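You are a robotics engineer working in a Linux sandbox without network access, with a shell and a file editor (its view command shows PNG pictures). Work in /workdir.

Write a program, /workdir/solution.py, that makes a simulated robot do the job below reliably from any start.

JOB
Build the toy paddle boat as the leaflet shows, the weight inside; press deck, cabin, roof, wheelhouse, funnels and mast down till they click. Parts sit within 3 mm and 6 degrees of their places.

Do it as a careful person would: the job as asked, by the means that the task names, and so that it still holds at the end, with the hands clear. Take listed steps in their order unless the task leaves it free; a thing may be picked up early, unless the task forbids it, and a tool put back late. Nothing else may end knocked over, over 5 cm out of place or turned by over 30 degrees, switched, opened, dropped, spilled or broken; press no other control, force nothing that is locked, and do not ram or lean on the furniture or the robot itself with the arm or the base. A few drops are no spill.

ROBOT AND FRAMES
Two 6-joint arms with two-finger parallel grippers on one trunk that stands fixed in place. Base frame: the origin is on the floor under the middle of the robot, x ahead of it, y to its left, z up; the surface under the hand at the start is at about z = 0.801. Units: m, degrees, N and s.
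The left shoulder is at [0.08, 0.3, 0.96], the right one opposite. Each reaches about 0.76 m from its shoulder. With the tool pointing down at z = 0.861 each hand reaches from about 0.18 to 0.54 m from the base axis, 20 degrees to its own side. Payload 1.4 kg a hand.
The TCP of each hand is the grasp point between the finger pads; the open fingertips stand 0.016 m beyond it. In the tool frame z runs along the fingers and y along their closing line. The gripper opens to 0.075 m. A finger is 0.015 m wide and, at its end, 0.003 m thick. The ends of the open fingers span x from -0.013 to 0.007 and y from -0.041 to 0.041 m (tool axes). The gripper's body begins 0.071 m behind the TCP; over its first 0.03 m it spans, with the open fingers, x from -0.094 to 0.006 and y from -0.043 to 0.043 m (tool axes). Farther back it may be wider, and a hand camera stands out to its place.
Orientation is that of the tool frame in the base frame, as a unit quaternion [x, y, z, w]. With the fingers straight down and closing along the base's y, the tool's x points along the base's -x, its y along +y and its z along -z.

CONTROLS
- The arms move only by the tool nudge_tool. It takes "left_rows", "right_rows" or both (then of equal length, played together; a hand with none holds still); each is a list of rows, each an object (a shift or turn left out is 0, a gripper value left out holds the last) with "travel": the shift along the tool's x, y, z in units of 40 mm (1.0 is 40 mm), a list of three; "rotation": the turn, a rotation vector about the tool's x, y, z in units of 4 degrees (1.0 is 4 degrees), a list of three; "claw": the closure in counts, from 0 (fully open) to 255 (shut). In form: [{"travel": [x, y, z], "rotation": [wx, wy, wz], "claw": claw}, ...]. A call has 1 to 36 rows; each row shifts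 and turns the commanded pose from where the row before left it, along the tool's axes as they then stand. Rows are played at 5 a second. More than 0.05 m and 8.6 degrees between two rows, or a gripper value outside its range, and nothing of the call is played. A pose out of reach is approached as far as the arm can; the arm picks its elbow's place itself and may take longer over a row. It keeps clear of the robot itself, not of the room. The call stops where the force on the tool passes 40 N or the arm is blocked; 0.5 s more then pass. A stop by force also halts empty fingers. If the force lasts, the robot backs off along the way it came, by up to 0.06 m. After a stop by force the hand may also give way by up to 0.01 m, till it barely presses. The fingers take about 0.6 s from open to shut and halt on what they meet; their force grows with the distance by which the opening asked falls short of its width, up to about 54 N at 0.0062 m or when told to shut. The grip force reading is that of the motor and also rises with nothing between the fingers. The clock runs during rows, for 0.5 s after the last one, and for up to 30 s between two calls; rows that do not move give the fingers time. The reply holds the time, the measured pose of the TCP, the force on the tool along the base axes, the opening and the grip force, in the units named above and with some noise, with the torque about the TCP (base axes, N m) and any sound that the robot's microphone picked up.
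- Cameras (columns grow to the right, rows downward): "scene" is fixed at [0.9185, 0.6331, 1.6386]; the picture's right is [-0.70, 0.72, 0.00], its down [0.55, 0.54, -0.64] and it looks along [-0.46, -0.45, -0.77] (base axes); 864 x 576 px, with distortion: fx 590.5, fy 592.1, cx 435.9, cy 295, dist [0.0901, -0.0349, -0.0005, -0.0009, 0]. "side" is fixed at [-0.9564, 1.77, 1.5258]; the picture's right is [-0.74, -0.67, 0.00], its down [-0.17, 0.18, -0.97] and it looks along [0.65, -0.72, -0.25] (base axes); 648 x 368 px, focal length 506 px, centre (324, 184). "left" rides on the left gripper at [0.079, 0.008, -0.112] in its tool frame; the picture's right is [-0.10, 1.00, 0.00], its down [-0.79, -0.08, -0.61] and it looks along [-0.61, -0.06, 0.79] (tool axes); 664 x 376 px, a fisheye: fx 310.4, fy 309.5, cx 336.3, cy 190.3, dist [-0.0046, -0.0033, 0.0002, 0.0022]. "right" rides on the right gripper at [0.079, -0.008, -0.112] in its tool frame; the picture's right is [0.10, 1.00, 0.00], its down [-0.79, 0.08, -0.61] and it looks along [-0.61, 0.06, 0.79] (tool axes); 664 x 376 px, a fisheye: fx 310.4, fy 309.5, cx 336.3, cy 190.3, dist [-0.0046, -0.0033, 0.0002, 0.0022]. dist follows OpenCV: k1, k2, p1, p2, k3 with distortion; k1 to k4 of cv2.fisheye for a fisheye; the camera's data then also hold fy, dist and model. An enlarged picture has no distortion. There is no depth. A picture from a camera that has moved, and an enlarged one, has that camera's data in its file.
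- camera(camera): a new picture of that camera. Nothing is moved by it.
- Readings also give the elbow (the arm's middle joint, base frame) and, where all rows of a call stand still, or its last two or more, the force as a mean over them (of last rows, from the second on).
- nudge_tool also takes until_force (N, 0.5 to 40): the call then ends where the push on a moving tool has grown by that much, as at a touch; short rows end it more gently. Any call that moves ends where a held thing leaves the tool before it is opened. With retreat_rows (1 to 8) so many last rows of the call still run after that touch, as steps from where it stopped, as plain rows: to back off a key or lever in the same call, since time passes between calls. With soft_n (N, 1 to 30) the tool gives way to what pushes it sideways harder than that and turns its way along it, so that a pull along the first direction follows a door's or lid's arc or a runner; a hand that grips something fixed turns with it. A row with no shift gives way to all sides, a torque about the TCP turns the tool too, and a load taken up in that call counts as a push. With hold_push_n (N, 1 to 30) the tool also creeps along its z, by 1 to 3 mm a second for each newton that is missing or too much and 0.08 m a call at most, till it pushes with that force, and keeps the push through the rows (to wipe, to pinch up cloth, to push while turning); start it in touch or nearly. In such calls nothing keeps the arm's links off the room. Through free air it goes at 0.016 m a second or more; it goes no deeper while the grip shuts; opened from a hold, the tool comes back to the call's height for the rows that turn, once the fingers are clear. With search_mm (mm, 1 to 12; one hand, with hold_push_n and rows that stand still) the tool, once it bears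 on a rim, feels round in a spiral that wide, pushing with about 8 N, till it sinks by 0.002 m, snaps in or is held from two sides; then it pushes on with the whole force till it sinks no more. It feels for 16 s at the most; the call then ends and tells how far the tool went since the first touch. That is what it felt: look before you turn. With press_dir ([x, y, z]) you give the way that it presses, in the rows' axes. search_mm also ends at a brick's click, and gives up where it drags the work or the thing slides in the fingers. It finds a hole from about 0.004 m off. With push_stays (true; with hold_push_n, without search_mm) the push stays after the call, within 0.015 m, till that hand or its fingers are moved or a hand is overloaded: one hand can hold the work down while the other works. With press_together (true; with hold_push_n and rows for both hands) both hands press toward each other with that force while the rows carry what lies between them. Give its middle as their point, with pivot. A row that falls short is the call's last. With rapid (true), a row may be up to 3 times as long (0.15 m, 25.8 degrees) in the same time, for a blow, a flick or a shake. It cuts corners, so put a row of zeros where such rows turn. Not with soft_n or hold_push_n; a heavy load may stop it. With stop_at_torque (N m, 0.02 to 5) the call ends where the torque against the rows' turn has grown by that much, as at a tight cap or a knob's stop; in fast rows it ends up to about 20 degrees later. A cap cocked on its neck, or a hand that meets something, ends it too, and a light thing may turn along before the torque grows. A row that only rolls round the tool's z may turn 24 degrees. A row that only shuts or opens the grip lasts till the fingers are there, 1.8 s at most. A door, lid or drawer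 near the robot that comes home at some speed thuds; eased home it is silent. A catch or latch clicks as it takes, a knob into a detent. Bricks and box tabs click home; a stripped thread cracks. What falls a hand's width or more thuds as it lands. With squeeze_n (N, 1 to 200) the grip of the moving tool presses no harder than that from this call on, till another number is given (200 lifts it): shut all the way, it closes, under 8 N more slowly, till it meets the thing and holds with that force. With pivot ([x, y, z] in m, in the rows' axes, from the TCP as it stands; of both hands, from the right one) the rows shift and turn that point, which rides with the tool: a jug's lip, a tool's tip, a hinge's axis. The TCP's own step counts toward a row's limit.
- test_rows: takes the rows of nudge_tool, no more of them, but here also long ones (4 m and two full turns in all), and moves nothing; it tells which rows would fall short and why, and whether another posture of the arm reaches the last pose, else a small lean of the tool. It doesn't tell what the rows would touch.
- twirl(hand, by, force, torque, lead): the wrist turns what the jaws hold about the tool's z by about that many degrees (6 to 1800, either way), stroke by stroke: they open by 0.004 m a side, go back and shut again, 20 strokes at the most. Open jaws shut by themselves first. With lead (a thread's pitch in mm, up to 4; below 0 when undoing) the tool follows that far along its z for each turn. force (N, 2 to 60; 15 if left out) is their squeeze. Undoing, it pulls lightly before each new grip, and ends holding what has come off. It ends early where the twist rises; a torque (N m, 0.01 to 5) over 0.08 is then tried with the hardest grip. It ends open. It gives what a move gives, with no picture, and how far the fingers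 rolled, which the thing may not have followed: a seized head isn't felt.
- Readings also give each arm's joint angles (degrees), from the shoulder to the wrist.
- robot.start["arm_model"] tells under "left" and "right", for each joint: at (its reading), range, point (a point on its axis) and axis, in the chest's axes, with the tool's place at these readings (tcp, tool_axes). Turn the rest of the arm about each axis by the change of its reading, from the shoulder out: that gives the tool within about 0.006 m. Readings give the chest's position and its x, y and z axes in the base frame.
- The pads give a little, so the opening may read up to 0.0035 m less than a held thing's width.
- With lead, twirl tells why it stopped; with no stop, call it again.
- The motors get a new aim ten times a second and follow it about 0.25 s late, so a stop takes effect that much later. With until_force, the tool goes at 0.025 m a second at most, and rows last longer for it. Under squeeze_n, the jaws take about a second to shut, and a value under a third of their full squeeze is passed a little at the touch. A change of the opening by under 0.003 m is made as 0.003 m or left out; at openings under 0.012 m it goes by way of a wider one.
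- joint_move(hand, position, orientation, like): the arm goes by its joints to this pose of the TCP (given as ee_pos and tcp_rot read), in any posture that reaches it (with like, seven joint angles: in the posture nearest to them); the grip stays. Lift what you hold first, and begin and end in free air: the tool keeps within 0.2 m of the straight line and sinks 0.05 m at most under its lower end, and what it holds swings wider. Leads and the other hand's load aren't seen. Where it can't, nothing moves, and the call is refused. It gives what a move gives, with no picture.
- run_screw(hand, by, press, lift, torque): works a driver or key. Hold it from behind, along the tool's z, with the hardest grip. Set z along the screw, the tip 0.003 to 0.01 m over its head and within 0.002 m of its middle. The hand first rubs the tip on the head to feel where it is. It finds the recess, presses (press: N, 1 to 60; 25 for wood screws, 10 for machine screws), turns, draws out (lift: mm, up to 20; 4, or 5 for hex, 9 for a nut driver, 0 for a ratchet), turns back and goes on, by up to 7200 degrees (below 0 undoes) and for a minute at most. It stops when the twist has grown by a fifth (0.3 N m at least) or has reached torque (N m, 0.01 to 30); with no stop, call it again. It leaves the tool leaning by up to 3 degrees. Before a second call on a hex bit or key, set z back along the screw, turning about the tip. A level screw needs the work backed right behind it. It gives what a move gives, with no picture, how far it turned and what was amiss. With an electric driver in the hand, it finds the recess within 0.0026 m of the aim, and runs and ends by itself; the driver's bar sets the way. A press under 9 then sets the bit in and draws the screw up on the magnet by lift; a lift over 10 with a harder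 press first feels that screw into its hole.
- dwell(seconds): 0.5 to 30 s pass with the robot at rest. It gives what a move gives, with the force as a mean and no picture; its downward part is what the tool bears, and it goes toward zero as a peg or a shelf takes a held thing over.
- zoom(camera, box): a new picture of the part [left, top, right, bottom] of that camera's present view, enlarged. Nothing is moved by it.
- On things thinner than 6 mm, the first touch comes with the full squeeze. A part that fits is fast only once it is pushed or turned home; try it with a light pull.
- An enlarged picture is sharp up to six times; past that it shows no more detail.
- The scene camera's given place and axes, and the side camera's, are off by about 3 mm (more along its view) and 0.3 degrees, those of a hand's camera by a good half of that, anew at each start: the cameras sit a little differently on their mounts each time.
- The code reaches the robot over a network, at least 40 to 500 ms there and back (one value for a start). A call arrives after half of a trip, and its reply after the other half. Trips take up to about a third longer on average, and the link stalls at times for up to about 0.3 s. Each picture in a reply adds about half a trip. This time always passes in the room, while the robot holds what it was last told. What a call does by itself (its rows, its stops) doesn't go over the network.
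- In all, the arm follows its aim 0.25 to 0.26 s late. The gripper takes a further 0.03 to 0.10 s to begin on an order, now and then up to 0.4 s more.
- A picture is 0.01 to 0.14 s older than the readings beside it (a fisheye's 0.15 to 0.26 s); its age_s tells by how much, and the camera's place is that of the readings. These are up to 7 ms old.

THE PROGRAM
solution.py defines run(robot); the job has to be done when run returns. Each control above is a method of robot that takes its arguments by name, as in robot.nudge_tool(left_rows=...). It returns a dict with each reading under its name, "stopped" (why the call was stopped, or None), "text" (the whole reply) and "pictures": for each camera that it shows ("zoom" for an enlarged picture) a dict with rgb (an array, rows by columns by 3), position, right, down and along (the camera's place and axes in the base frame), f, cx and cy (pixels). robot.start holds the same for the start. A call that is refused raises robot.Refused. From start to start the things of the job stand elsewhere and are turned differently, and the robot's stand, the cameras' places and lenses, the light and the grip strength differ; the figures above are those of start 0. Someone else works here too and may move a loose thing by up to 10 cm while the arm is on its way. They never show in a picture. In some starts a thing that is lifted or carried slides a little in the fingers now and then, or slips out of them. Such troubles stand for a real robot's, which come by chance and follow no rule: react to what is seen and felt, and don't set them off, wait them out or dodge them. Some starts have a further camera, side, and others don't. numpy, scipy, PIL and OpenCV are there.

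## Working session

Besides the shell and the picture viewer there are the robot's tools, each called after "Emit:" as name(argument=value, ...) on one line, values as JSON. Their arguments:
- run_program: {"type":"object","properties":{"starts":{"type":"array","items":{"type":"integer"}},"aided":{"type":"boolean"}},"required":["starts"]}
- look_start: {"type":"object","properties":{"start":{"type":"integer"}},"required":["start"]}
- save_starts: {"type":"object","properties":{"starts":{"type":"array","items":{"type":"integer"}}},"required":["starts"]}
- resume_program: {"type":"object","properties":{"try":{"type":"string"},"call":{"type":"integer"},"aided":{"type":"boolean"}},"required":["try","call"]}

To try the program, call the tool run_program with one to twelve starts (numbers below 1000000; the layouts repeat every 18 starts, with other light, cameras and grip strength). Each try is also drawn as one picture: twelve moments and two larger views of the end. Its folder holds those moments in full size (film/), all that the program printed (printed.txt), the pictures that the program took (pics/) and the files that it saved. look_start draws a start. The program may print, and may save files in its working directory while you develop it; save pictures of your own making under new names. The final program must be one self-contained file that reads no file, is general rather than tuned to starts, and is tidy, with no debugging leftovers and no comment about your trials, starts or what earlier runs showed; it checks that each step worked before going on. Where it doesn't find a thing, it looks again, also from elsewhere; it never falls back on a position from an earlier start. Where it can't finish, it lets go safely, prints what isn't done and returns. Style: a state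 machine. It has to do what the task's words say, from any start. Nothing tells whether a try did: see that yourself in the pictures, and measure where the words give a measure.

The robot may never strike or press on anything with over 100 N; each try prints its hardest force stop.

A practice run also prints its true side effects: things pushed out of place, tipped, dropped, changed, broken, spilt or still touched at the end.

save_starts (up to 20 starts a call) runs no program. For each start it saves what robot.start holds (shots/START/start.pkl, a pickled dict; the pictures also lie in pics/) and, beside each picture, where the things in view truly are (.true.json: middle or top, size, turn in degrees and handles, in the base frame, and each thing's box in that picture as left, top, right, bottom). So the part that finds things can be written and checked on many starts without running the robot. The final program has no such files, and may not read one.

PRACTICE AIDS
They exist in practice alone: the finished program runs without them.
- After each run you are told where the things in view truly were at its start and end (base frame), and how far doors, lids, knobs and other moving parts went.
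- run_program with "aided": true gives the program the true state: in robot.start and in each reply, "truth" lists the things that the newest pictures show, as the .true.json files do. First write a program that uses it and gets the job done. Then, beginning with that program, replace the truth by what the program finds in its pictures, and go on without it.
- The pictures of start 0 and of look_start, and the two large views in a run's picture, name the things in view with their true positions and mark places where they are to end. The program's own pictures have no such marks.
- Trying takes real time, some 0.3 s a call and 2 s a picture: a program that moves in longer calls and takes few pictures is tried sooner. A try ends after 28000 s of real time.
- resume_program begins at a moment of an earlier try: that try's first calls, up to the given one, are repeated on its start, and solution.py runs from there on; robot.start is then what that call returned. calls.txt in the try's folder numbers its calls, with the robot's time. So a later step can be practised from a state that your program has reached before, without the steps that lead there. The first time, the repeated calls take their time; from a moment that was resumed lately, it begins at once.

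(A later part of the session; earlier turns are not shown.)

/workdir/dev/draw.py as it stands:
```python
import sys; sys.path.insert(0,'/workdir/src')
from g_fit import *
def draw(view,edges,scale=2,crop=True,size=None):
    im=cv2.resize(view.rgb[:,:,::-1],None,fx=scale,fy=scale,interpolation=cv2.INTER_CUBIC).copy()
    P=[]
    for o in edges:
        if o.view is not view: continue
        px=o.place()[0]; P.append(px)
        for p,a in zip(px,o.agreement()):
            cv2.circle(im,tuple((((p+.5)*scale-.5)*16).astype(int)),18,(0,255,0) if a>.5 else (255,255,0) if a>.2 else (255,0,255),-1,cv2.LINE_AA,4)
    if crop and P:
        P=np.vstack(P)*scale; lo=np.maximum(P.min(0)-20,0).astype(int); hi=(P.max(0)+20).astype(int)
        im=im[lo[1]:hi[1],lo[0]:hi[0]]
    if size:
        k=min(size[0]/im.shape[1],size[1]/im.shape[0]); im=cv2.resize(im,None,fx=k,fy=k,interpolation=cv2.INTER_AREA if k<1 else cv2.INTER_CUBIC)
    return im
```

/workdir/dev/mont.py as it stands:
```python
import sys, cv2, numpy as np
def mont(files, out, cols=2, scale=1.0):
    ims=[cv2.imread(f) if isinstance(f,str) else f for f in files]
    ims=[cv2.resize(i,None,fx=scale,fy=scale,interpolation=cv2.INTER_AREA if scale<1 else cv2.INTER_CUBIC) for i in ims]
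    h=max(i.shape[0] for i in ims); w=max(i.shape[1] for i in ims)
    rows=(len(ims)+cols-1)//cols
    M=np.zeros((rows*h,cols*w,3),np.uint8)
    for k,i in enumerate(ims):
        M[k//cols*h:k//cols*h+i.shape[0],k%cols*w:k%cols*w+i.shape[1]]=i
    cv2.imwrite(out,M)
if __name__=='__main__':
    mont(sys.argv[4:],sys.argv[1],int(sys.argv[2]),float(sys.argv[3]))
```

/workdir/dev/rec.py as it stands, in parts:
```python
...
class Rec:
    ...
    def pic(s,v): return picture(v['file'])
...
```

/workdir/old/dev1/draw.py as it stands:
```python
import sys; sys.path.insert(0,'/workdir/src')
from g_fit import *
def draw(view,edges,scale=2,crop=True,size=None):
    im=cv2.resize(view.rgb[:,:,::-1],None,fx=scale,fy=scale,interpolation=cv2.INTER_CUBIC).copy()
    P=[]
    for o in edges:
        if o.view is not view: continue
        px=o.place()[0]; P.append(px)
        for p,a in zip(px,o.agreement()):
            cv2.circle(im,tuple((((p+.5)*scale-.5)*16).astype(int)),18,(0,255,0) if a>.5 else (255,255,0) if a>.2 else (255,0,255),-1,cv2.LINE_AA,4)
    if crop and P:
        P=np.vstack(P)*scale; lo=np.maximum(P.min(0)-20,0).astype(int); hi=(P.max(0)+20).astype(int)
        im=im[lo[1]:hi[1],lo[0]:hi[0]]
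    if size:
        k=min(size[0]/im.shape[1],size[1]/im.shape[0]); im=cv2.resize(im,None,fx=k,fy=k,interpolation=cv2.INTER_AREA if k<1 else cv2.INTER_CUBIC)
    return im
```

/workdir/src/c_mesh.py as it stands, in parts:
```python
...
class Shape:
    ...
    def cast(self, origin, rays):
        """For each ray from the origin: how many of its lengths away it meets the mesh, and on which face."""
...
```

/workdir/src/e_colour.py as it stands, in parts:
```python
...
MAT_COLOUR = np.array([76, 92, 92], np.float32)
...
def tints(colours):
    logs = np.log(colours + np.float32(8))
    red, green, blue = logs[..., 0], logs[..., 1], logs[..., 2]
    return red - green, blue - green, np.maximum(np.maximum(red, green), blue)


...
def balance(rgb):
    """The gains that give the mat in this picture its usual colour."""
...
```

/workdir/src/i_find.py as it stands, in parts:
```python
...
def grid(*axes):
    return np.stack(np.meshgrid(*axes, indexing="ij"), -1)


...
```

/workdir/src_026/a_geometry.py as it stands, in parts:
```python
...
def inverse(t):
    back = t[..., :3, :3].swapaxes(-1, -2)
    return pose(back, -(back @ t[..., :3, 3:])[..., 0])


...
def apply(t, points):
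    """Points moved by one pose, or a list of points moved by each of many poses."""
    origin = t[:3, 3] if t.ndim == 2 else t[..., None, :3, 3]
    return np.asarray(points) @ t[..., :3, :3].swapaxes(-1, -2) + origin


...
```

```bash
cd /workdir; cat src/n_machine.py
```

```text
from m_rig import *  # build: drop


# ----------------------------------------------------------------------------
# The state machine
# ----------------------------------------------------------------------------

class State(Enum):
    SURVEY = auto()
    CHOOSE = auto()
    SEARCH = auto()
    FETCH = auto()
    SET_DOWN = auto()
    BRING = auto()
    LINE_UP = auto()
    SLIDE_ON = auto()
    PRESS = auto()
    CHECK = auto()
    RECOVER = auto()
    INSPECT = auto()
    GIVE_UP = auto()
    FINISH = auto()
    END = auto()


AFTER_SETBACK = {State.PRESS: State.CHECK, State.INSPECT: State.FINISH, State.GIVE_UP: State.FINISH,
                 State.FINISH: State.END}
NUDGED = spread([2, 2, 0.5], [1, 1, 3])
SLIDES = grid(range(-16, 17, 8), [0], range(-8, 17, 8)).reshape(-1, 3) * MM
MOST_ATTEMPTS, MOST_OFFERS, MOST_PRESSES, MOST_INSPECTIONS = 16, 3, 3, 3


class Builder:
    """Each state is the method of that name, and returns the next state."""

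    def __init__(self, robot):
        self.world = World(robot.start)
        self.rig = Rig(robot, self.world)
        self.part = self.transfer = None
        self.attempts = self.offers = self.inspections = 0
        self.shunned, self.eyes, self.sought = [], [], set()

    @property
    def lost(self):
        """The missing parts that have not been searched for yet."""
        return [part for part in self.world.missing if part not in self.sought]

    def run(self):
        state = State.SURVEY
        while state is not State.END:
            trace(state.name, self.part and nm(self.part))  # dev
            try:
                state = getattr(self, state.name.lower())()
            except (Setback, self.rig.robot.Refused) as setback:
                trace("SETBACK", setback)  # dev
                print(f"Setback: {setback}")
                state = AFTER_SETBACK.get(state, State.RECOVER)
        self.report()

    def survey(self):
        """Gauge the cameras, find the board and look along it for the parts."""
        world, rig = self.world, self.rig
        if not world.has_board:
            for arm in world.arms:
                rig.slide(arm, shifted(arm.hand.pose, Z * max(0, 1.0 - arm.hand.pose[2, 3])), 0.03)
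                rig.follow(arm, np.linspace(arm.aim, lookout(arm, (-8, 20, -25)[self.attempts % 3]), 8)[1:])
                world.gauge_camera(arm, rig.snap(arm, arm.hand.pose[:3, 3], 0.055))
            views = [rig.snap(arm, apply(arm.camera.pose, (0, -0.5, 1)), 2) for arm in world.arms]
            if not world.locate_board(views):
                raise Setback("the work board is not in view")
            self.spot_all(world.missing[:5], SURE)
        for y in (0.12, 0.37, -0.12, -0.37):
            self.look_over(apply(world.board.pose, (0, y, 0)), 0.18)
        self.spot_all(world.missing, SURE)
        self.confirm(world.missing)
        return State.CHOOSE

    def look_over(self, point, radius, distances=(0.3, 0.36, 0.45)):
        """Look down on a place, with an empty hand if possible and else with the nearer one."""
        world, rig = self.world, self.rig
        for arm in sorted(world.arms, key=lambda arm: bool(arm.held) + length(point - arm_base(arm.name))):
            other = world.other(arm)
            if not other.held and length(other.hand.pose[:3, 3] - point) < 0.3:
                rig.park(other)
            seen_through = [part for part in world.known if radius > 0.1 or length(part.centre - point) < 0.01]
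            unlike = [arm.camera.pose[:3, 3], point - X]
            if rig.aim_camera(arm, point, radius / 2, distances, (45, 57, 69), seen_through, unlike):
                rig.look([arm], point, radius)
                return

    def spot_all(self, parts, least):
        return [part for part in parts if self.world.spot(part, self.world.album, least)]

    def confirm(self, parts):
        """Take a close look at whatever may be one of these missing parts."""
        hints = self.spot_all(parts, HINT)
        for part in hints:
            self.world.forget(part)
        for part in hints:
            self.look_over(part.centre, part.shape.radius + 0.05, (0.22, 0.28, 0.36))
            self.spot_all([part], DOUBTFUL)

    def choose(self):
        """Take the leaflet's first open step, and plan the next carry for it."""
        world = self.world
        part = next((part for part in world.parts[1:] if not part.done), None)
        if part is None:
            return State.INSPECT
        if part is not self.part:
            self.part, self.shunned, self.attempts = part, [], 0
        self.attempts += 1
        if self.attempts > MOST_ATTEMPTS:
            return State.GIVE_UP
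        self.sought -= {part, world.hull}
        if self.lost:
            return State.SEARCH
        transfer = next_transfer(world, part, self.shunned)
        if transfer is None:
            world.forget(part)
            return State.GIVE_UP if world.holder else State.CHOOSE
        self.transfer = transfer
        trace("  PLAN", nm(transfer.part), transfer.arm.name, "cost %.1f width %.0f" % (transfer.cost, transfer.grip.width / MM), "to", nm(transfer.onto), np.degrees(np.arccos([-(T @ transfer.grasp)[2, 2] * .9999 for T in (transfer.part.pose, transfer.goal)])), np.array([transfer.opening_before, transfer.opening_after]) / MM)  # dev
        return self.carry() if world.holder else State.FETCH

    def carry(self):
        return State.SET_DOWN if self.transfer.onto is self.world.board else State.BRING

    def search(self):
        """Look for a missing part: on the boat if it was last seen there, then along the board, nearest first."""
        world, part = self.world, self.lost[0]
        self.sought.add(part)
        world.album.clear()
        if part is self.part and world.knows(world.hull) and length((part.centre - world.hull.centre)[:2]) < 0.13:
            for radius in (0.14, 0.09):
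                self.look_over(apply(part.home, part.shape.centre), radius, (0.25, 0.3, 0.36))
            if not world.spot(part, world.album, SURE):
                world.spot_aboard(part, world.album, LIKELY)
        of_boat = list(world.album)
        places = [apply(world.board.pose, (0, y + RANDOM.uniform(-0.03, 0.03), 0)) for y in np.linspace(-0.4, 0.4, 5)]
        for place in sorted(places, key=lambda place: length(place - part.centre)):
            if not world.knows(part):
                self.look_over(place, 0.18)
                if not world.spot(part, world.album, SURE):
                    self.confirm([part])
        if not world.knows(part) and not world.spot(part, world.album, LIKELY) and of_boat:
            world.spot_aboard(part, of_boat, HINT)
        self.spot_all(world.missing, SURE)
        self.sought &= set(world.missing)
        return State.CHOOSE

    def identify(self, part, edges):
        """Spot a loose part anew if it shows poorly. The more attempts have failed, the less is asked of it."""
        world, least = self.world, DOUBTFUL if self.attempts < 5 else ABSENT
        if part.parent is None or part.parent is world.board and part in world.parts_amiss(edges, SURE):
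            found = world.spot(part, world.album[-1:], max(agreement(edges_of(part, edges)), least, LIKELY))
            if not found and part in world.parts_amiss(edges, least):
                world.forget(part)
        if world.knows(part):
            world.reconsider(part, world.album[-1:], [])

    def venture(self, tool, start):
        """Travel to where the approach to a pose starts. Should this carry fail, later plans shun that pose."""
        self.shunned.append(tool)
        self.rig.travel(self.transfer.arm, self.transfer.arm.nearest_joints(start))

    def fetch(self):
        """Come up to the part, looking at it twice on the way, grip it and lift it."""
        world, rig, transfer = self.world, self.rig, self.transfer
        arm, part = transfer.arm, transfer.part
        planned = part.pose @ transfer.grasp
        rig.set_opening(arm, transfer.opening_before)
        self.venture(planned, backed_off(planned))
        world.belief.loosen(part, NUDGED)
        for margin, distances in ((0.06, (0.03, 0.018)), (0.025, (0.008, 0))):
            self.identify(part, rig.look([arm], part.centre, part.shape.radius + margin))
            strayed = part.kind.distance(part.pose, planned @ inverse(transfer.grasp), spread(12, 12)) > 1
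            if strayed or not world.knows(part):
                trace("  MOVED", mmdeg(difference(part.pose @ transfer.grasp, planned)))  # dev
                rig.withdraw(arm, backed_off(self.shunned.pop()))
                return State.CHOOSE
            for distance in distances:
                rig.ease(arm, backed_off(part.pose @ transfer.grasp, distance))
        miss = rig.settle(arm, part.pose @ transfer.grasp)
        trace("  grasp miss", mmdeg(miss))  # dev
        if max(*abs(miss[:2]), miss[2]) > 4 * MM:
            raise Setback(f"something keeps the hand from the {part.kind.name}")
        rig.set_opening(arm, 0)
        if not transfer.grip.fits(arm.width):
            raise Setback(f"the fingers missed the {part.kind.name}")
        arm.held = part
        in_hand = nudged(np.eye(4), miss * (1, 0, 1, 0, 1, 0)) @ inverse(transfer.grasp)
        world.place(part, arm.hand.pose @ in_hand, arm.hand, spread([1.5, 0.7, 1.5], 2.5))
        if part.presses and transfer.onto is part.support and part.is_near_seat(spread(5, 12)):
            self.eyes = [arm]
            rig.listen()
            return State.PRESS
        rig.withdraw(arm, shifted(arm.hand.pose, Z * 0.035))
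        return self.carry()

    def over(self, height):
        """The tool's pose with the held part so high above its goal."""
        if not self.world.knows(self.transfer.onto):
            raise Setback("the boat is not where it was")
        return shifted(self.transfer.goal, Z * height) @ inverse(self.transfer.part.local)

    def let_go(self):
        transfer, arm = self.transfer, self.transfer.arm
        self.rig.release(arm, transfer.opening_after)
        arm.held = None
        self.world.place(transfer.part, transfer.goal, transfer.onto, spread(1.5, 3))
        self.rig.withdraw(arm, backed_off(arm.hand.pose))

    def set_down(self):
        """Put the held part on a free place on the board."""
        rig, part, arm = self.rig, self.transfer.part, self.transfer.arm
        self.venture(self.over(0), self.over(0.025))
        rig.look([arm], part.centre, 0.15)
        if self.lost:
            return State.CHOOSE
        for height in (12, 4):
            rig.ease(arm, self.over(height * MM))
        rig.slide(arm, self.over(-2 * MM), 0.002)
        self.let_go()
        rig.look([arm], part.centre, part.shape.radius + 0.05)
        return State.CHOOSE

    def bring(self):
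        """Take the held part over its seat, and the other hand where its camera can watch from the side."""
        world, arm, part = self.world, self.transfer.arm, self.transfer.part
        other = world.other(arm)
        self.venture(self.over(part.kind.drop), self.over(part.kind.depth + 0.03))
        gap = self.transfer.goal[:3, 3] + Z * (part.kind.depth + 0.012)
        watched = self.rig.aim_camera(other, gap, 0.012, (0.2, 0.26, 0.33, 0.42), (15, 25, 35, 50),
                                      but=[part], unlike=[arm.camera.pose[:3, 3]])
        self.eyes, self.offers = [arm, other] if watched else [arm], 0
        world.belief.loosen(part, spread([2, 0.3, 2], [1, 4, 1]))
        return State.LINE_UP

    def line_up(self):
        """See how the part lies in the fingers, and lower it by steps to the mouth of its seat."""
        world, rig, transfer = self.world, self.rig, self.transfer
        arm, part, kind = transfer.arm, transfer.part, transfer.part.kind
        mouth = transfer.goal[:3, 3] + Z * kind.depth
        slid = agreement(edges_of(part, rig.look(self.eyes, mouth, 0.12))) < SURE
        slides = arm.hand.pose @ shifted(part.local, SLIDES) if slid else []
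        world.reconsider(part, world.album[-len(self.eyes):], slides)
        trace("  in hand", mmdeg(difference(part.local, inverse(transfer.grasp))))  # dev
        strayed = kind.distance(part.local, inverse(transfer.grasp), spread(7, 9)) > 1
        if strayed or arm.joints(self.over(kind.drop))[1] < -DEG:
            return State.CHOOSE
        inject(self)  # dev
        for heights, focus in (((18, 12), 15), ((7, 3), 10)):
            for height in heights:
                rig.ease(arm, self.over(kind.depth + height * MM))
            rig.look(self.eyes, mouth + Z * focus * MM, part.shape.radius + 0.025)
        return State.SLIDE_ON

    def slide_on(self):
        """Feel the part onto its seat. If it is not in line or does not sink, draw it back and offer it anew."""
        world, rig, transfer = self.world, self.rig, self.transfer
        arm, part, kind = transfer.arm, transfer.part, transfer.part.kind
        trace("  above", mmdeg(difference(part.pose, shifted(transfer.goal, Z * kind.depth))))  # dev
        in_line = length((part.pose - transfer.goal)[:2, 3]) < 2.5 * MM
        if in_line and rig.feel_in(arm, self.over(kind.depth - 7.5 * MM), kind.twist):
            rig.listen()
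            rig.lower(arm, self.over(kind.drop or 3 * MM))
            trace("  down", mmdeg(difference(part.pose, transfer.goal)))  # dev
            return State.PRESS if kind.clicks else State.CHECK
        trace("  AGAIN", mmdeg(difference(part.pose, shifted(transfer.goal, Z * kind.depth))))  # dev
        rig.withdraw(arm, self.over(kind.depth + 0.03))
        world.belief.loosen(part, spread(1, 2))
        world.belief.loosen(world.hull, NUDGED)
        self.offers += 1
        if self.offers >= MOST_OFFERS:
            raise Setback(f"the {kind.name} does not go onto its seat")
        return State.LINE_UP

    def press(self):
        """Press the held part down till it clicks. If something pops loose, ease the part up and press anew."""
        world, rig, arm = self.world, self.rig, self.transfer.arm
        self.part.presses += 1
        room, wound = Room(world, arm), arm.q + FIRM_PUSH * wind_up(arm.name, arm.q)
        if room.arm_gap(wound) < min(0.03, room.arm_gap(wound, False)):
            rig.park(world.other(arm))
            self.eyes = [arm]
        rig.push_down(arm)
        self.part.clicked = rig.snapped and not rig.popped
        for _ in range(2):
            if rig.popped:
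                rig.listen()
                rig.withdraw(arm, self.over(3 * MM))
                rig.push_down(arm)
                self.part.clicked = not rig.popped
        return State.CHECK

    def check(self):
        """Let go, and see whether the part sits as it should."""
        part = self.part
        self.let_go()
        edges = edges_of(part, self.rig.look(self.eyes, part.centre, part.shape.radius + 0.04))
        trace("  CHECKED", nm(part), part.clicked, "%.2f" % agreement(edges), mmdeg(difference(part.pose, self.transfer.goal)), true_place(part))  # dev
        seated = self.world.knows(part) and agreement(edges) > LIKELY and part.is_near_seat(SEATED)
        part.done = part.clicked or seated and (part.presses >= MOST_PRESSES or not part.kind.clicks)
        if part.clicked:
            self.world.place(part, self.transfer.goal, part.support, spread(0.4, 0.4))
        return State.CHOOSE

    def recover(self):
        """Draw the hand back from whatever it met, and see whether it still holds its part."""
        world, rig = self.world, self.rig
        self.attempts += 1
        if self.attempts > MOST_ATTEMPTS:
            return State.GIVE_UP
        if self.transfer is None:
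            return State.SURVEY
        arm, grip, part = self.transfer.arm, self.transfer.grip, self.transfer.part
        rig.send(arm, [{}] * 3)
        if arm.held and grip.fits(arm.width):
            rig.withdraw(arm, shifted(arm.hand.pose, Z * 0.02))
            return State.CHOOSE
        if arm.held:
            arm.held = None
            world.forget(part)
        rig.set_opening(arm, self.transfer.opening_before)
        rig.withdraw(arm, backed_off(arm.hand.pose))
        return State.CHOOSE

    def inspect(self):
        """Look over both ends of the finished boat; a part that has left its seat is an open step again."""
        world = self.world
        self.inspections += 1
        loose = [part for part in world.parts[2:] if not part.clicked]
        for part in loose:
            part.done = False
            world.belief.loosen(part, spread([1.5, 1.5, 1], 2))
        for x in (BOW_PEG, STERN_PEG):
            self.look_over(apply(world.hull.pose, (x * MM, 0, 0.07)), 0.09, (0.22, 0.28, 0.36))
        for part in loose:
            part.done = part.parent is part.support and part.is_near_seat(1.1 * SEATED)
            trace("  INSPECTED", nm(part), part.done, true_place(part))  # dev
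        if all(part.done for part in loose) or self.inspections >= MOST_INSPECTIONS:
            return State.FINISH
        return State.CHOOSE

    def give_up(self):
        """Put down what is still held: on a free place if one is in reach, else on whatever lies under it."""
        world, arm = self.world, self.world.holder
        self.transfer = arm and GripPlanner(world, arm.held, []).by_the_board(lambda place: 0)
        if self.transfer:
            self.set_down()
        return State.FINISH

    def finish(self):
        """Take the hands clear."""
        for arm in self.world.arms:
            if arm.held:
                self.rig.unload(arm)
        for arm in self.world.arms if self.world.has_board else []:
            self.rig.park(arm)
        return State.END

    def report(self):
        parts = self.world.parts[1:]
        faults = [f"the {part.kind.name} is not on its seat" for part in parts if not part.done]
        faults += [f"the {part.kind.name} was not heard to click" for part in parts
                   if part.done and part.kind.clicks and not part.clicked]
        print(f"Not done: {'; '.join(faults)}." if faults else "The boat is built.")


def run(robot):
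    Builder(robot).run()
```

```bash
cd /workdir; cat src/m_rig.py; ls runs | tail -60 | tr '\n' ' '; ls shots | tr '\n' ' '; df -h /workdir | tail -1
```

```text
from l_plan import *  # build: drop


# ----------------------------------------------------------------------------
# Moving the arms and taking pictures
# ----------------------------------------------------------------------------

ROW_TRAVEL, ROW_TURN, MOST_ROWS = 0.04, 4 * DEG, 36
SQUEEZE, PUSHES = 40, (9, 15, 20, 25, 30, 34)  # newtons
MOST_TRIM = spread([8, 8, 12], 1.5)


class Setback(Exception):
    """A move or a step did not come out as it should."""


def lookout(arm, outwards=-8):
    """A high posture from which the hand's camera has the counter in view."""
    return np.radians([outwards * SIDE[arm.name], 8, 72, 85, 0, 0])


def rows_through(arm, aims):
    """The rows that take the command through these postures, rounded as the robot plays them, and where they end."""
    rows, sent = [], arm.sent
    for target in forward(arm.name, aims)[0]:
        for step in straight(sent, target, 0.045):
            change = inverse(sent) @ step
            shift, angles = (change[:3, 3] / MM).round(1) * MM, (turn_vector(change[:3, :3]) / DEG).round(1) * DEG
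            rows.append({"travel": (shift / ROW_TRAVEL).tolist(), "rotation": (angles / ROW_TURN).tolist()})
            sent = sent @ pose(turn(angles), shift)
    return rows, sent


class Rig:
    """Makes all calls to the robot, and hands their readings and pictures on to the world."""

    def __init__(self, robot, world):
        self.robot, self.world = robot, world
        self.snapped = self.popped = False

    def send(self, arm, rows, **options):
        cut_short = False
        for first in range(0, len(rows), MOST_ROWS):
            try:
                reply = self.robot.nudge_tool(**{f"{arm.name}_rows": rows[first:first + MOST_ROWS]}, **options)
            except self.robot.Refused:
                arm.halt()
                raise
            for each in self.world.arms:
                each.read(reply)
            heard = str(reply.get("heard"))
            snapped, popped = "snap" in heard or "click" in heard, "pop" in heard
            self.snapped, self.popped = self.snapped or snapped, popped or self.popped and not snapped
            cut_short |= "short by" in reply["text"]
            if reply["stopped"]:
                arm.halt()
                raise Setback(f"the {arm.name} arm was {reply['stopped']}")
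        if cut_short:
            arm.halt()

    def listen(self):
        """From now on, note whether a part snaps home, and whether one pops loose after that."""
        self.snapped = self.popped = False

    def command(self, arm, aims, **options):
        """Send the arm's command through these postures, and let the arm come to rest."""
        aims = np.clip(aims, JOINT_LOW, JOINT_HIGH)
        (rows, arm.sent), arm.aim = rows_through(arm, aims), aims[-1]
        self.send(arm, rows + [{}], **options)

    def allows(self, arm, aims):
        return "short by" not in self.robot.test_rows(**{f"{arm.name}_rows": rows_through(arm, aims)[0]})["text"]

    def follow(self, arm, way):
        arm.target, arm.trim = way[-1], np.zeros(6)
        self.command(arm, way)

    def lead(self, arm, tools):
        """Take the tool through these poses, leading it by the arm's trim."""
        way = arm.nearest_joints(tools)
        arm.target = way[-1]
        self.command(arm, arm.nearest_joints(nudged(arm.tool(way), arm.trim)))
        trace("      move", arm.name, len(way), "miss", mmdeg(difference(arm.tool(arm.q), tools[-1])), "trim", mmdeg(arm.trim), "F", arm.force)  # dev

    def slide(self, arm, tool, pitch=0.008):
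        """Take the tool straight to a pose, by so many metres a row."""
        self.lead(arm, straight(arm.tool(arm.target), tool, pitch))

    def ease(self, arm, tool):
        """A step through free air. The joints trail alike while they keep their way, so the lag is the next trim."""
        self.slide(arm, tool, 0.003)
        lag = difference(*forward(arm.name, [arm.aim, arm.q])[0])
        arm.trim = np.clip(0.2 * arm.trim + 0.8 * lag, -MOST_TRIM, MOST_TRIM)

    def settle(self, arm, tool):
        """Lead the tool on while it stays short of a pose; returns the step that is left, in the tool's axes."""
        for tries_left in (2, 1, 0):
            miss = difference(inverse(arm.hand.pose) @ tool, np.eye(4))
            if not tries_left or miss[2] < 1.3 * MM and length(miss[:2]) < 2.2 * MM:
                return miss
            self.ease(arm, tool)

    def feel_in(self, arm, tool, twist):
        """Go down to a pose; where the held part catches on a rim, stir and twist. Tells whether it sank."""
        self.slide(arm, tool, 0.0025)
        held, phases = arm.held.local, np.arange(1, 11) * 36 * DEG
        for radius in (1.8 * MM, 2.8 * MM, 3.8 * MM, None):
            miss = (arm.hand.pose - tool)[:3, 3]
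            if miss[2] < 3 * MM or not radius:
                return miss[2] < 3 * MM
            trace("  stir", miss / MM, arm.force)  # dev
            arm.trim[:3] -= np.r_[0.7 * miss[:2], 2 * MM]
            shifts = np.vstack([level(circle(radius, sides=9), 0), np.zeros(3)])
            self.lead(arm, nudged(tool @ held, np.c_[shifts, Z * twist * np.sin(phases)[:, None]]) @ inverse(held))

    def lower(self, arm, tool):
        """Take the tool down to a pose, leading it on while it stays short."""
        for lead in (4 * MM, 3 * MM, 0):
            self.slide(arm, tool, 0.0025)
            above = (arm.hand.pose - tool)[2, 3]
            if above < 1.5 * MM:
                break
            arm.trim[2] -= min(above, lead)

    def withdraw(self, arm, tool):
        """Take the tool up to a pose; on the way up it trails lower than on the way down."""
        arm.trim = spread([0, 0, 5], 0)
        self.slide(arm, tool)

    def push_down(self, arm):
        """Press down, harder by steps, till it clicks. The soft joints are wound up so as not to push sideways."""
        relaxed, top = arm.aim, arm.hand.pose[:3, 3]
        for force in PUSHES:
            lead = wind_up(arm.name, arm.q + arm.errors)
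            force = min(force, MOST_WIND_UP / abs(lead).max())
            aims = np.linspace(arm.aim, np.clip(arm.q + force * lead, JOINT_LOW, JOINT_HIGH), 4)[1:]
            if self.snapped or not self.allows(arm, aims):
                break
            self.command(arm, aims, squeeze_n=max(SQUEEZE, 2 * force))
            trace("      pushed %.0f" % force, arm.force, (arm.hand.pose[:3, 3] - top) / MM, "lead %.0f" % (force * abs(lead).max() / DEG))  # dev
            if force not in PUSHES or length(arm.hand.pose[:3, 3] - top) > (8 + 0.6 * force) * MM:
                break
        self.command(arm, np.linspace(arm.aim, relaxed, 6)[1:])

    def set_opening(self, arm, opening):
        if abs(arm.width - opening) > 2 * MM:
            self.send(arm, [{"claw": round(255 * (1 - opening / OPEN))}], squeeze_n=SQUEEZE)
            trace("      opening", opening / MM, arm.width / MM)  # dev
        if arm.width < opening - 5 * MM:
            self.send(arm, [{}] * 3)

    def release(self, arm, opening):
        """Let go. Where something stops the fingers, they open just a little, and fully once they are above it."""
        held = arm.width
        self.set_opening(arm, opening)
        if arm.width < opening - 5 * MM:
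            self.set_opening(arm, 0)
            self.set_opening(arm, held + 3 * MM)
            self.withdraw(arm, shifted(arm.hand.pose, Z * 6 * MM))
            self.set_opening(arm, opening)
        if arm.width < held + 2 * MM:
            raise Setback(f"the {arm.name} hand does not open")

    def unload(self, arm):
        """Lower what the hand holds till it rests on something, and let go of it."""
        for _ in range(60):
            goal = shifted(arm.tool(arm.target), -Z * 6 * MM)
            self.slide(arm, goal)
            if (arm.hand.pose - goal)[2, 3] > 5 * MM:
                break
        self.set_opening(arm, min(arm.width + 0.012, OPEN))
        part, arm.held = arm.held, None
        self.world.place(part, part.pose, self.world.board, spread(5, 10))
        self.withdraw(arm, shifted(arm.hand.pose, Z * 0.05))

    def travel(self, arm, goal):
        """Take the arm to a posture by a free way; the other arm makes room if it has to."""
        room, other = Room(self.world, arm), self.world.other(arm)
        way, shortfall = route(room, goal)
        if shortfall or arm.held is self.world.hull or room.arm_gap(goal) < min(0.05, room.arm_gap(goal, False)):
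            self.park(other)
            way, shortfall = route(Room(self.world, arm), goal)
        trace("    travel", arm.name, goal / DEG, "shortfall %.1f" % (shortfall / MM))  # dev
        if shortfall > 8 * MM:
            raise Setback(f"there is no free way for the {arm.name} arm")
        self.follow(arm, way)

    def park(self, arm):
        if abs(arm.q - lookout(arm, 30)).max() > 5 * DEG:
            self.follow(arm, route(Room(self.world, arm), lookout(arm, 30))[0])

    def snap(self, arm, point, radius):
        picture = self.robot.zoom(camera=arm.name, box=arm.box_round(point, radius))["pictures"]["zoom"]
        return self.world.view(arm, picture)

    def look(self, arms, point, radius):
        return self.world.update([self.snap(arm, point, radius) for arm in arms])

    def aim_camera(self, arm, point, radius, distances, elevations, but=(), unlike=()):
        """Bring the camera where it sees a ball, from another side than the given eyes; False if it can't."""
        world, room, other = self.world, Room(self.world, arm), self.world.other(arm)
        postures, eyes = viewpoints(room, point, distances, elevations)
        screens = [other.hand, *other.fingers, *other.links(other.q)]
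        screens += [part for part in world.known if part not in but]
        hidden = np.mean([cast(spot, eyes - spot, screens)[0] < 1 for spot in point + radius * directions(10)], 0)
        costs = 4 * hidden + 0.25 * abs(postures - arm.q).max(1) + 3 * np.linalg.norm(eyes - point, axis=1)
        costs += 60 * np.maximum(np.minimum(0.055, room.arm_gap(postures, False)) - room.arm_gap(postures), 0)
        for eye in unlike:
            costs += 1.5 * (unit(eyes - point) @ unit(eye - point)) ** 2
        free = (postures[k] for k in np.argsort(costs)[:150] if room.gap(postures[k]) > 0.02)
        for posture in itertools.islice(free, 4):
            way, shortfall = route(room, posture)
            if not shortfall:
                trace("    aim", arm.name, posture / DEG, "of", len(postures))  # dev
                self.follow(arm, way)
                return True
        trace("    NO VIEWPOINT", arm.name, len(postures))  # dev
        return False
022_start38 022_start40 022_start41 022_start42 022_start43 022_start44 022_start45 022_start46 022_start47 022_start53 023_start18 023_start20 023_start27 023_start28 023_start35 023_start42 023_start48 023_start49 023_start50 023_start51 023_start52 023_start53 024_start18 024_start53 024_start57 024_start66 024_start67 024_start70 025_start54 025_start55 025_start56 025_start58 025_start59 025_start60 025_start61 025_start62 025_start63 025_start64 025_start65 025_start68 026_start57 026_start66 026_start67 026_start69 026_start70 026_start71 026_start72 026_start73 027_start74 027_start75 027_start76 027_start77 027_start78 027_start79 027_start80 027_start81 027_start82 027_start83 027_start84 027_start85 0 1 10 11 12 13 14 15 16 17 2 3 4 5 6 7 8 9 /dev/vda        252G   12G   70G  15% /
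```

```bash
cd /workdir/dev; cat > cast.py <<'E'
from rec import *
seen={}
for d in sorted(glob.glob('/workdir/runs/0*_start*')):
    st=int(d.split('start')[-1])
    if os.path.exists(d+'/looks.pkl'): seen[st]=d
rows=[]
for st,d in sorted(seen.items()):
    r=Rec(d)
    out={}
    for l in r.looks[2:]:
        for v in l['views']:
            if v['file'] is None or len(out.get(v['arm'],[]))>=6: continue
            p=r.pic(v)
            pts=apply(l['board'],grid(np.linspace(-.09,.09,19),np.linspace(-.45,.45,61),[0]).reshape(-1,3))
            loc=apply(inverse(v['pose']),pts); ok=loc[:,2]>.03
            px=(loc[ok,:2]/loc[ok,2:]*v['f']+v['middle']).round().astype(int)
            h,w=p['rgb'].shape[:2]; px=px[(px[:,0]>=0)&(px[:,0]<w)&(px[:,1]>=0)&(px[:,1]<h)]
            if len(px)<60: continue
            c=np.median(cv2.blur(p['rgb'],(5,5))[px[:,1],px[:,0]],0)
            out.setdefault(v['arm'],[]).append(np.array(tints(c.astype(np.float32))))
    for a in out:
        o=np.array(out[a]); rows.append((st,a,*np.median(o,0),*(o.max(0)-o.min(0))))
rows.sort(key=lambda r:r[2])
print(len(rows), np.array(tints(MAT_COLOUR)))
for r in rows[:6]+rows[-10:]: print('%d %s '%r[:2],np.array(r[2:]))
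rows.sort(key=lambda r:r[3])
print()
for r in rows[:5]+rows[-5:]: print('%d %s '%r[:2],np.array(r[2:]))
A=np.array([r[2:] for r in rows]); print(A.mean(0),A.std(0),np.corrcoef(A[:,0],A[:,1])[0,1], A[:,2].min(),A[:,2].max())
E
timeout 500 python cast.py; cat ../src/i_find.py | head -90
```

```text
166 [-0.17  0.    4.61]
2 left  [-0.16 -0.19  4.54  0.06  0.21  0.72]
72 right  [-0.15 -0.    4.47  0.26  0.29  0.35]
35 right  [-0.15 -0.12  4.28  0.27  0.27  0.4 ]
74 left  [-0.14 -0.16  4.53  0.35  0.45  0.55]
10 right  [-0.14 -0.09  4.53  0.22  0.19  0.38]
1 right  [-0.14 -0.08  4.43  1.1   0.35  0.66]
25 left  [ 0.15 -0.24  4.49  0.69  0.38  0.41]
79 left  [ 0.17 -0.24  4.61  0.65  0.24  0.29]
23 left  [ 0.18 -0.23  4.46  0.54  0.21  0.34]
73 right  [ 0.18 -0.02  4.52  1.14  0.38  0.86]
5 left  [ 0.19 -0.25  4.52  0.55  0.18  0.2 ]
19 right  [ 0.19 -0.06  4.49  1.14  0.39  0.81]
41 left  [ 0.2  -0.24  4.62  0.56  0.23  0.34]
77 left  [ 0.2  -0.24  4.66  0.54  0.19  0.26]
55 right  [ 0.21 -0.04  4.47  1.1   0.41  0.84]
45 left  [ 0.23 -0.2   4.71  1.15  0.16  0.38]

76 left  [ 0.07 -0.32  4.52  0.23  0.43  0.56]
44 left  [ 0.   -0.31  4.38  1.    0.62  0.54]
40 left  [-0.08 -0.29  4.46  0.23  0.47  0.35]
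82 left  [-0.02 -0.29  4.43  0.38  0.37  0.63]
36 right  [ 0.08 -0.28  4.49  0.59  0.23  0.65]
46 right  [-0.01 -0.02  4.37  0.23  0.1   0.3 ]
42 right  [-0.11 -0.01  4.46  0.45  0.28  0.34]
72 right  [-0.15 -0.    4.47  0.26  0.29  0.35]
0 left  [-0.1  -0.    4.48  0.28  0.27  0.38]
13 right  [-0.14  0.02  4.57  0.14  0.08  0.31]
[-0.01 -0.15  4.45  0.46  0.28  0.45] [0.09 0.07 0.12 0.31 0.11 0.18] -0.39044704215969583 4.158761 4.7071505
from h_kit import *  # build: drop


# ----------------------------------------------------------------------------
# Finding the board and the parts
# ----------------------------------------------------------------------------

RANDOM = np.random.default_rng(0)
LYING, LEANING = spread([3, 3, 0.3], [0.5, 0.5, 8]), spread(3, 8)


def grid(*axes):
    return np.stack(np.meshgrid(*axes, indexing="ij"), -1)


def cover(views, shape, poses):
    """For each pose: by how much the shape's paints outweigh the ground, and how much of it shows and is hidden.

    The sides of steel mirror the ground, so they count only where they speak for it.
    """
    points, paints, shown = shape.patches
    points = apply(poses, points)
    mirrors = (paints == STEEL) & (shown[np.argmax(poses[:, 2, :3] @ DIRECTIONS.T, 1)] < 0.5 * shown.max())
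    gain, size, hidden = np.zeros((3, len(poses)))
    for view in views:
        codes, ground, is_open, depth = view.sample(points)
        towards = ((view.eye - points.mean(1))[:, None] @ poses[:, :3, :3])[:, 0]
        evidence = LIKENESS[paints, codes] - ground
        weight = shown[np.argmax(towards @ DIRECTIONS.T, 1)] * (~mirrors | (evidence > 0)) / depth**2
        gain += (weight * is_open * evidence).sum(1)
        size += (weight * is_open).sum(1)
        hidden += (weight * (1 - is_open)).sum(1)
    return gain, size, hidden


def climb(score, start, middle, sigma, rounds=6, count=50):
    """The best-scoring pose near the start, by drawing shifts and turns about the middle ever closer to the best."""
    pivot, mean, best = pose(position=middle), np.zeros(6), np.zeros(6)
    for _ in range(rounds):
        steps = np.vstack([best, mean, mean + RANDOM.normal(size=(count, 6)) * sigma])
        poses = nudged(start @ pivot, steps) @ inverse(pivot)
        scores = score(poses)
        order = np.argsort(-scores)[:count // 6]
        best, mean, sigma = steps[order[0]], steps[order].mean(0), 0.6 * steps[order].std(0) + 0.3 * sigma
    return poses[order[0]], scores[order[0]]


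def find_board(views, board):
    """The board's rough pose, from where the views show its mat; None if they show too little of it."""
    cells = grid(np.arange(0.1, 0.85, 0.015), np.arange(-0.9, 0.9, 0.015), [0.81]).reshape(-1, 3)
    votes = np.zeros(len(cells))
    for view in views:
        view.mask(board, [])
        codes, _, is_open, _ = view.sample(cells)
        votes += is_open * (LIKENESS[MAT, codes] - 0.5 * LIKENESS[OTHER, codes])
    if (votes > 0).sum() < 150:
        return None

    def score(poses):
        return (abs(apply(inverse(poses), cells)[..., :2]) < BOARD_HALF * MM).all(-1) @ votes

    start = pose(position=np.median(cells[votes > 0], 0))
    return climb(score, start, np.zeros(3), spread([30, 90, 0], [0, 0, 8]), 12, 80)[0]


def ground_height(spots, margin=0):
    """The height of the board, taken as larger by the margin, or of the counter, at places in the board's axes."""
    return np.where((abs(spots[..., :2]) < BOARD_HALF * MM + margin).all(-1), 0, -BOARD_THICKNESS * MM)


def likely_spots(kind, views, plane, most):
    """Places on and round the board, whose top is the plane, where the views show patches of the kind's paints."""
    pitch, radius = 3 * MM, kind.shape.radius
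    height = apply(kind.rests[0], kind.shape.centre)[2]
    cells = grid(np.arange(-0.135, 0.2, pitch), np.arange(-0.56, 0.56, pitch), [height])[:, :, 0]
    shares, weights = np.zeros((len(kind.paints), *cells.shape[:2])), 3.0
    for view in views:
        codes, ground, is_open, depth = view.sample(apply(plane, cells))
        shares += is_open / depth**3 * np.maximum(LIKENESS[kind.paints][:, codes] - ground, 0)
        weights += is_open / depth**3
    behind = cells[..., 0] - BOARD_HALF[0] * MM
    shares *= ((behind < 0) | (abs(cells[..., 1]) > LEAFLET_HALF * MM)) / weights * np.clip(1 - behind / 0.09, 0, 1)
    narrow, wide = 0.3 * radius / pitch, int(3.5 * radius / pitch)
    patches = [cv2.GaussianBlur(share, (0, 0), narrow) - 1.2 * cv2.blur(share, (wide, wide)) for share in shares]
    votes = np.sqrt(np.maximum(patches, 0)).sum(0) ** 2
    spots, least = [], max(0.03, 0.2 * votes.max())
    while len(spots) < most and votes.max() > least:
        spots.append(cells[np.unravel_index(votes.argmax(), votes.shape)])
        votes[np.linalg.norm(cells - spots[-1], axis=-1) < 1.3 * radius] = 0
    return spots
```

```bash
cd /workdir/dev; grep -n "BOARD_HALF" ../src/d_shapes.py ../src/h_kit.py | head -3; sed -n 1,200p tracer.py | grep -n "def trace_look" -A22
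```

```text
../src/d_shapes.py:15:BOARD_HALF, BOARD_THICKNESS, LEAFLET_HALF = np.array([118, 430]), 8, 213
../src/d_shapes.py:137:    outline = rectangle(*BOARD_HALF, 11.2)
9:def trace_look(world, views, edges):
10-    for view in views:
11-        TR['n'] += 1
12-        im = view.rgb[:, :, ::-1].copy()
13-        for o in edges:
14-            if o.view is view:
15-                for p, a in zip(o.place()[0], o.agreement()):
16-                    cv2.circle(im, tuple((np.clip(p, -99, 999) * 16).astype(int).tolist()), 14, (0, 255, 0) if a > .5 else (255, 255, 0) if a > .2 else (255, 0, 255), -1, cv2.LINE_AA, 4)
17-        cv2.putText(im, str(TR['n']), (5, 25), 0, .9, (255, 255, 255), 2)
18-        cv2.imwrite('o%03d.jpg' % TR['n'], im)
19-    bodies = list(dict.fromkeys(o.body for o in edges))
20-    trace('   look', ' '.join('%s %.2f/%d' % (nm(b), agreement([o for o in edges if o.body is b]), showing([o for o in edges if o.body is b])) for b in bodies))
21-    pickle.dump(dict(n=TR['n'], views=[dict(pose=v.frame.pose, f=v.focal, middle=v.middle, call=v.call, arm=v.arm_name) for v in views], board=world.board.pose,
22-                     parts=[(p.kind.name, p.pose if world.knows(p) else None, p.done, any(p is a.held for a in world.arms)) for p in world.parts],
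23-                     arms=[dict(q=a.q, hand=a.hand.pose, width=a.width, base=a.base.local, offsets=a.offsets.local, play=a.play.local, stretch_error=a.stretch_error.local, camera=a.camera.local) for a in world.arms], truth=dict(TR['truth'])), TR['log'])
24-    TR['log'].flush()
25-def true_place(part):
26-    T = TR['truth']; key = part.kind.name.split()[-1]
27-    if 'boat hull' not in T: return ''
28-    h = T['boat hull']; R = turn(Z * h['yaw'] * DEG); out = []
29-    for t in TR['last']:
30-        if t['name'].split()[-1] == key: out.append(np.r_[(np.array(t['centre']) - h['centre']) @ R / MM, wrap((t['yaw'] - h['yaw']) * DEG) / DEG, t.get('tilt', 0)])
31-    return ('true', out)
```

```bash
cd /workdir/dev; cat > cast.py <<'E'
from rec import *
seen={}
for d in sorted(glob.glob('/workdir/runs/0*_start*')):
    st=int(d.split('start')[-1])
    if os.path.exists(d+'/looks.pkl'): seen[st]=d
rows=[]
for st,d in sorted(seen.items()):
    r=Rec(d)
    l=r.looks[2]; B=r.looks[min(8,len(r.looks)-1)]['board']
    for v in l['views']:
        p=r.pic(v)
        pts=apply(l['board'],grid(np.linspace(-.09,.09,19),np.linspace(-.4,.4,61),[0]).reshape(-1,3))
        loc=apply(inverse(v['pose']),pts); ok=loc[:,2]>.03
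        px=(loc[ok,:2]/loc[ok,2:]*v['f']+v['middle']).round().astype(int)
        h,w=p['rgb'].shape[:2]; px=px[(px[:,0]>=0)&(px[:,0]<w)&(px[:,1]>=0)&(px[:,1]<h)]
        c=cv2.blur(p['rgb'],(3,3))[px[:,1],px[:,0]].astype(np.float32)
        t=np.array(tints(c)).T
        dens=(np.linalg.norm(t[:,None,:2]-t[None,:,:2],axis=2)<.04).sum(1)
        m=np.linalg.norm(t[:,:2]-t[dens.argmax(),:2],axis=1)<.06
        rows.append((st,v['arm'],*np.median(t[m],0),m.mean(),len(px),*balance(p['rgb'])))
rows.sort(key=lambda r:r[2])
print(len(rows), np.array(tints(MAT_COLOUR)))
for r in rows[:6]+rows[-14:]: print('%d %s '%r[:2],np.array(r[2:]))
rows.sort(key=lambda r:r[3])
print()
for r in rows[:5]+rows[-5:]: print('%d %s '%r[:2],np.array(r[2:]))
A=np.array([r[2:5] for r in rows]); print(A.mean(0),A.std(0),np.corrcoef(A[:,0],A[:,1])[0,1], A[:,2].min(),A[:,2].max())
pickle.dump(rows,open('/tmp/cast.pkl','wb'))
E
timeout 500 python cast.py; python - <<'E'
import cv2,numpy as np,glob
F=sorted(glob.glob('/workdir/runs/027_start83/pics/*_zoom.png'))[:8]
ims=[cv2.imread(f) for f in ['/workdir/runs/027_start83/pics/000_left.png','/workdir/runs/027_start83/pics/000_right.png']+F[:7]]
print([i.shape for i in ims])
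ims=[cv2.resize(i,(440,260)) for i in ims]
cv2.imwrite('/workdir/v/a.png',np.vstack([np.hstack(ims[k:k+3]) for k in (0,3,6)]))
E
```

```text
166 [-0.17  0.    4.61]
1 right  [  -0.26    0.08    4.55    0.7  1159.      1.29    1.16    1.08]
1 left  [  -0.24    0.08    4.62    0.66 1096.      1.12    1.05    0.98]
35 right  [  -0.24    0.04    4.43    0.6  1159.      1.5     1.4     1.36]
38 left  [ -0.24   0.04   4.54   0.73 721.     1.09   1.02   0.98]
18 left  [  -0.23    0.03    4.53    0.66 1159.      1.17    1.1     1.08]
22 left  [  -0.23    0.05    4.51    0.55 1081.      1.25    1.15    1.12]
75 right  [  -0.15   -0.01    4.75    0.63 1024.      0.84    0.88    0.88]
44 right  [  -0.15   -0.01    4.7     0.55 1159.      0.9     0.93    0.94]
46 right  [  -0.15    0.06    4.68    0.62 1104.      1.03    1.07    1.01]
84 right  [  -0.15   -0.03    4.3     0.62 1120.      1.35    1.4     1.45]
20 left  [ -0.14  -0.02   4.61   0.72 706.     0.88   0.9    0.92]
76 left  [  -0.14   -0.01    4.7     0.55 1074.      0.88    0.91    0.93]
62 right  [  -0.14    0.01    4.45    0.55 1159.      1.17    1.21    1.21]
50 right  [  -0.14   -0.02    4.5     0.62 1042.      1.13    1.16    1.21]
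46 left  [ -0.13   0.02   4.62   0.52 966.     0.95   0.99   0.98]
37 left  [  -0.13   -0.04    4.39    0.64 1111.      1.19    1.23    1.3 ]
81 right  [  -0.13   -0.03    4.44    0.56 1159.      1.22    1.26    1.33]
73 left  [  -0.13    0.      4.72    0.66 1102.      0.82    0.86    0.87]
45 left  [ -0.13   0.01   4.81   0.55 999.     0.76   0.8    0.79]
83 right  [  -0.03   -0.08    4.55    0.5  1159.      1.      1.      1.  ]

83 right  [  -0.03   -0.08    4.55    0.5  1159.      1.      1.      1.  ]
37 left  [  -0.13   -0.04    4.39    0.64 1111.      1.19    1.23    1.3 ]
6 left  [  -0.17   -0.04    4.71    0.61 1043.      0.89    0.9     0.94]
3 left  [  -0.15   -0.03    4.39    0.6  1035.      1.21    1.24    1.3 ]
81 right  [  -0.13   -0.03    4.44    0.56 1159.      1.22    1.26    1.33]
28 left  [ -0.2    0.06   4.55   0.52 963.     1.17   1.14   1.08]
42 right  [  -0.21    0.06    4.63    0.58 1145.      1.12    1.08    1.01]
8 left  [  -0.17    0.07    4.49    0.55 1158.      1.23    1.23    1.15]
1 left  [  -0.24    0.08    4.62    0.66 1096.      1.12    1.05    0.98]
1 right  [  -0.26    0.08    4.55    0.7  1159.      1.29    1.16    1.08]
[-0.18  0.01  4.6 ] [0.03 0.02 0.11] -0.6498180845770348 4.304065 5.0139575
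[(376, 664, 3), (376, 664, 3), (664, 664, 3), (664, 664, 3), (664, 664, 3), (664, 664, 3), (664, 664, 3), (664, 664, 3), (664, 664, 3)]
```

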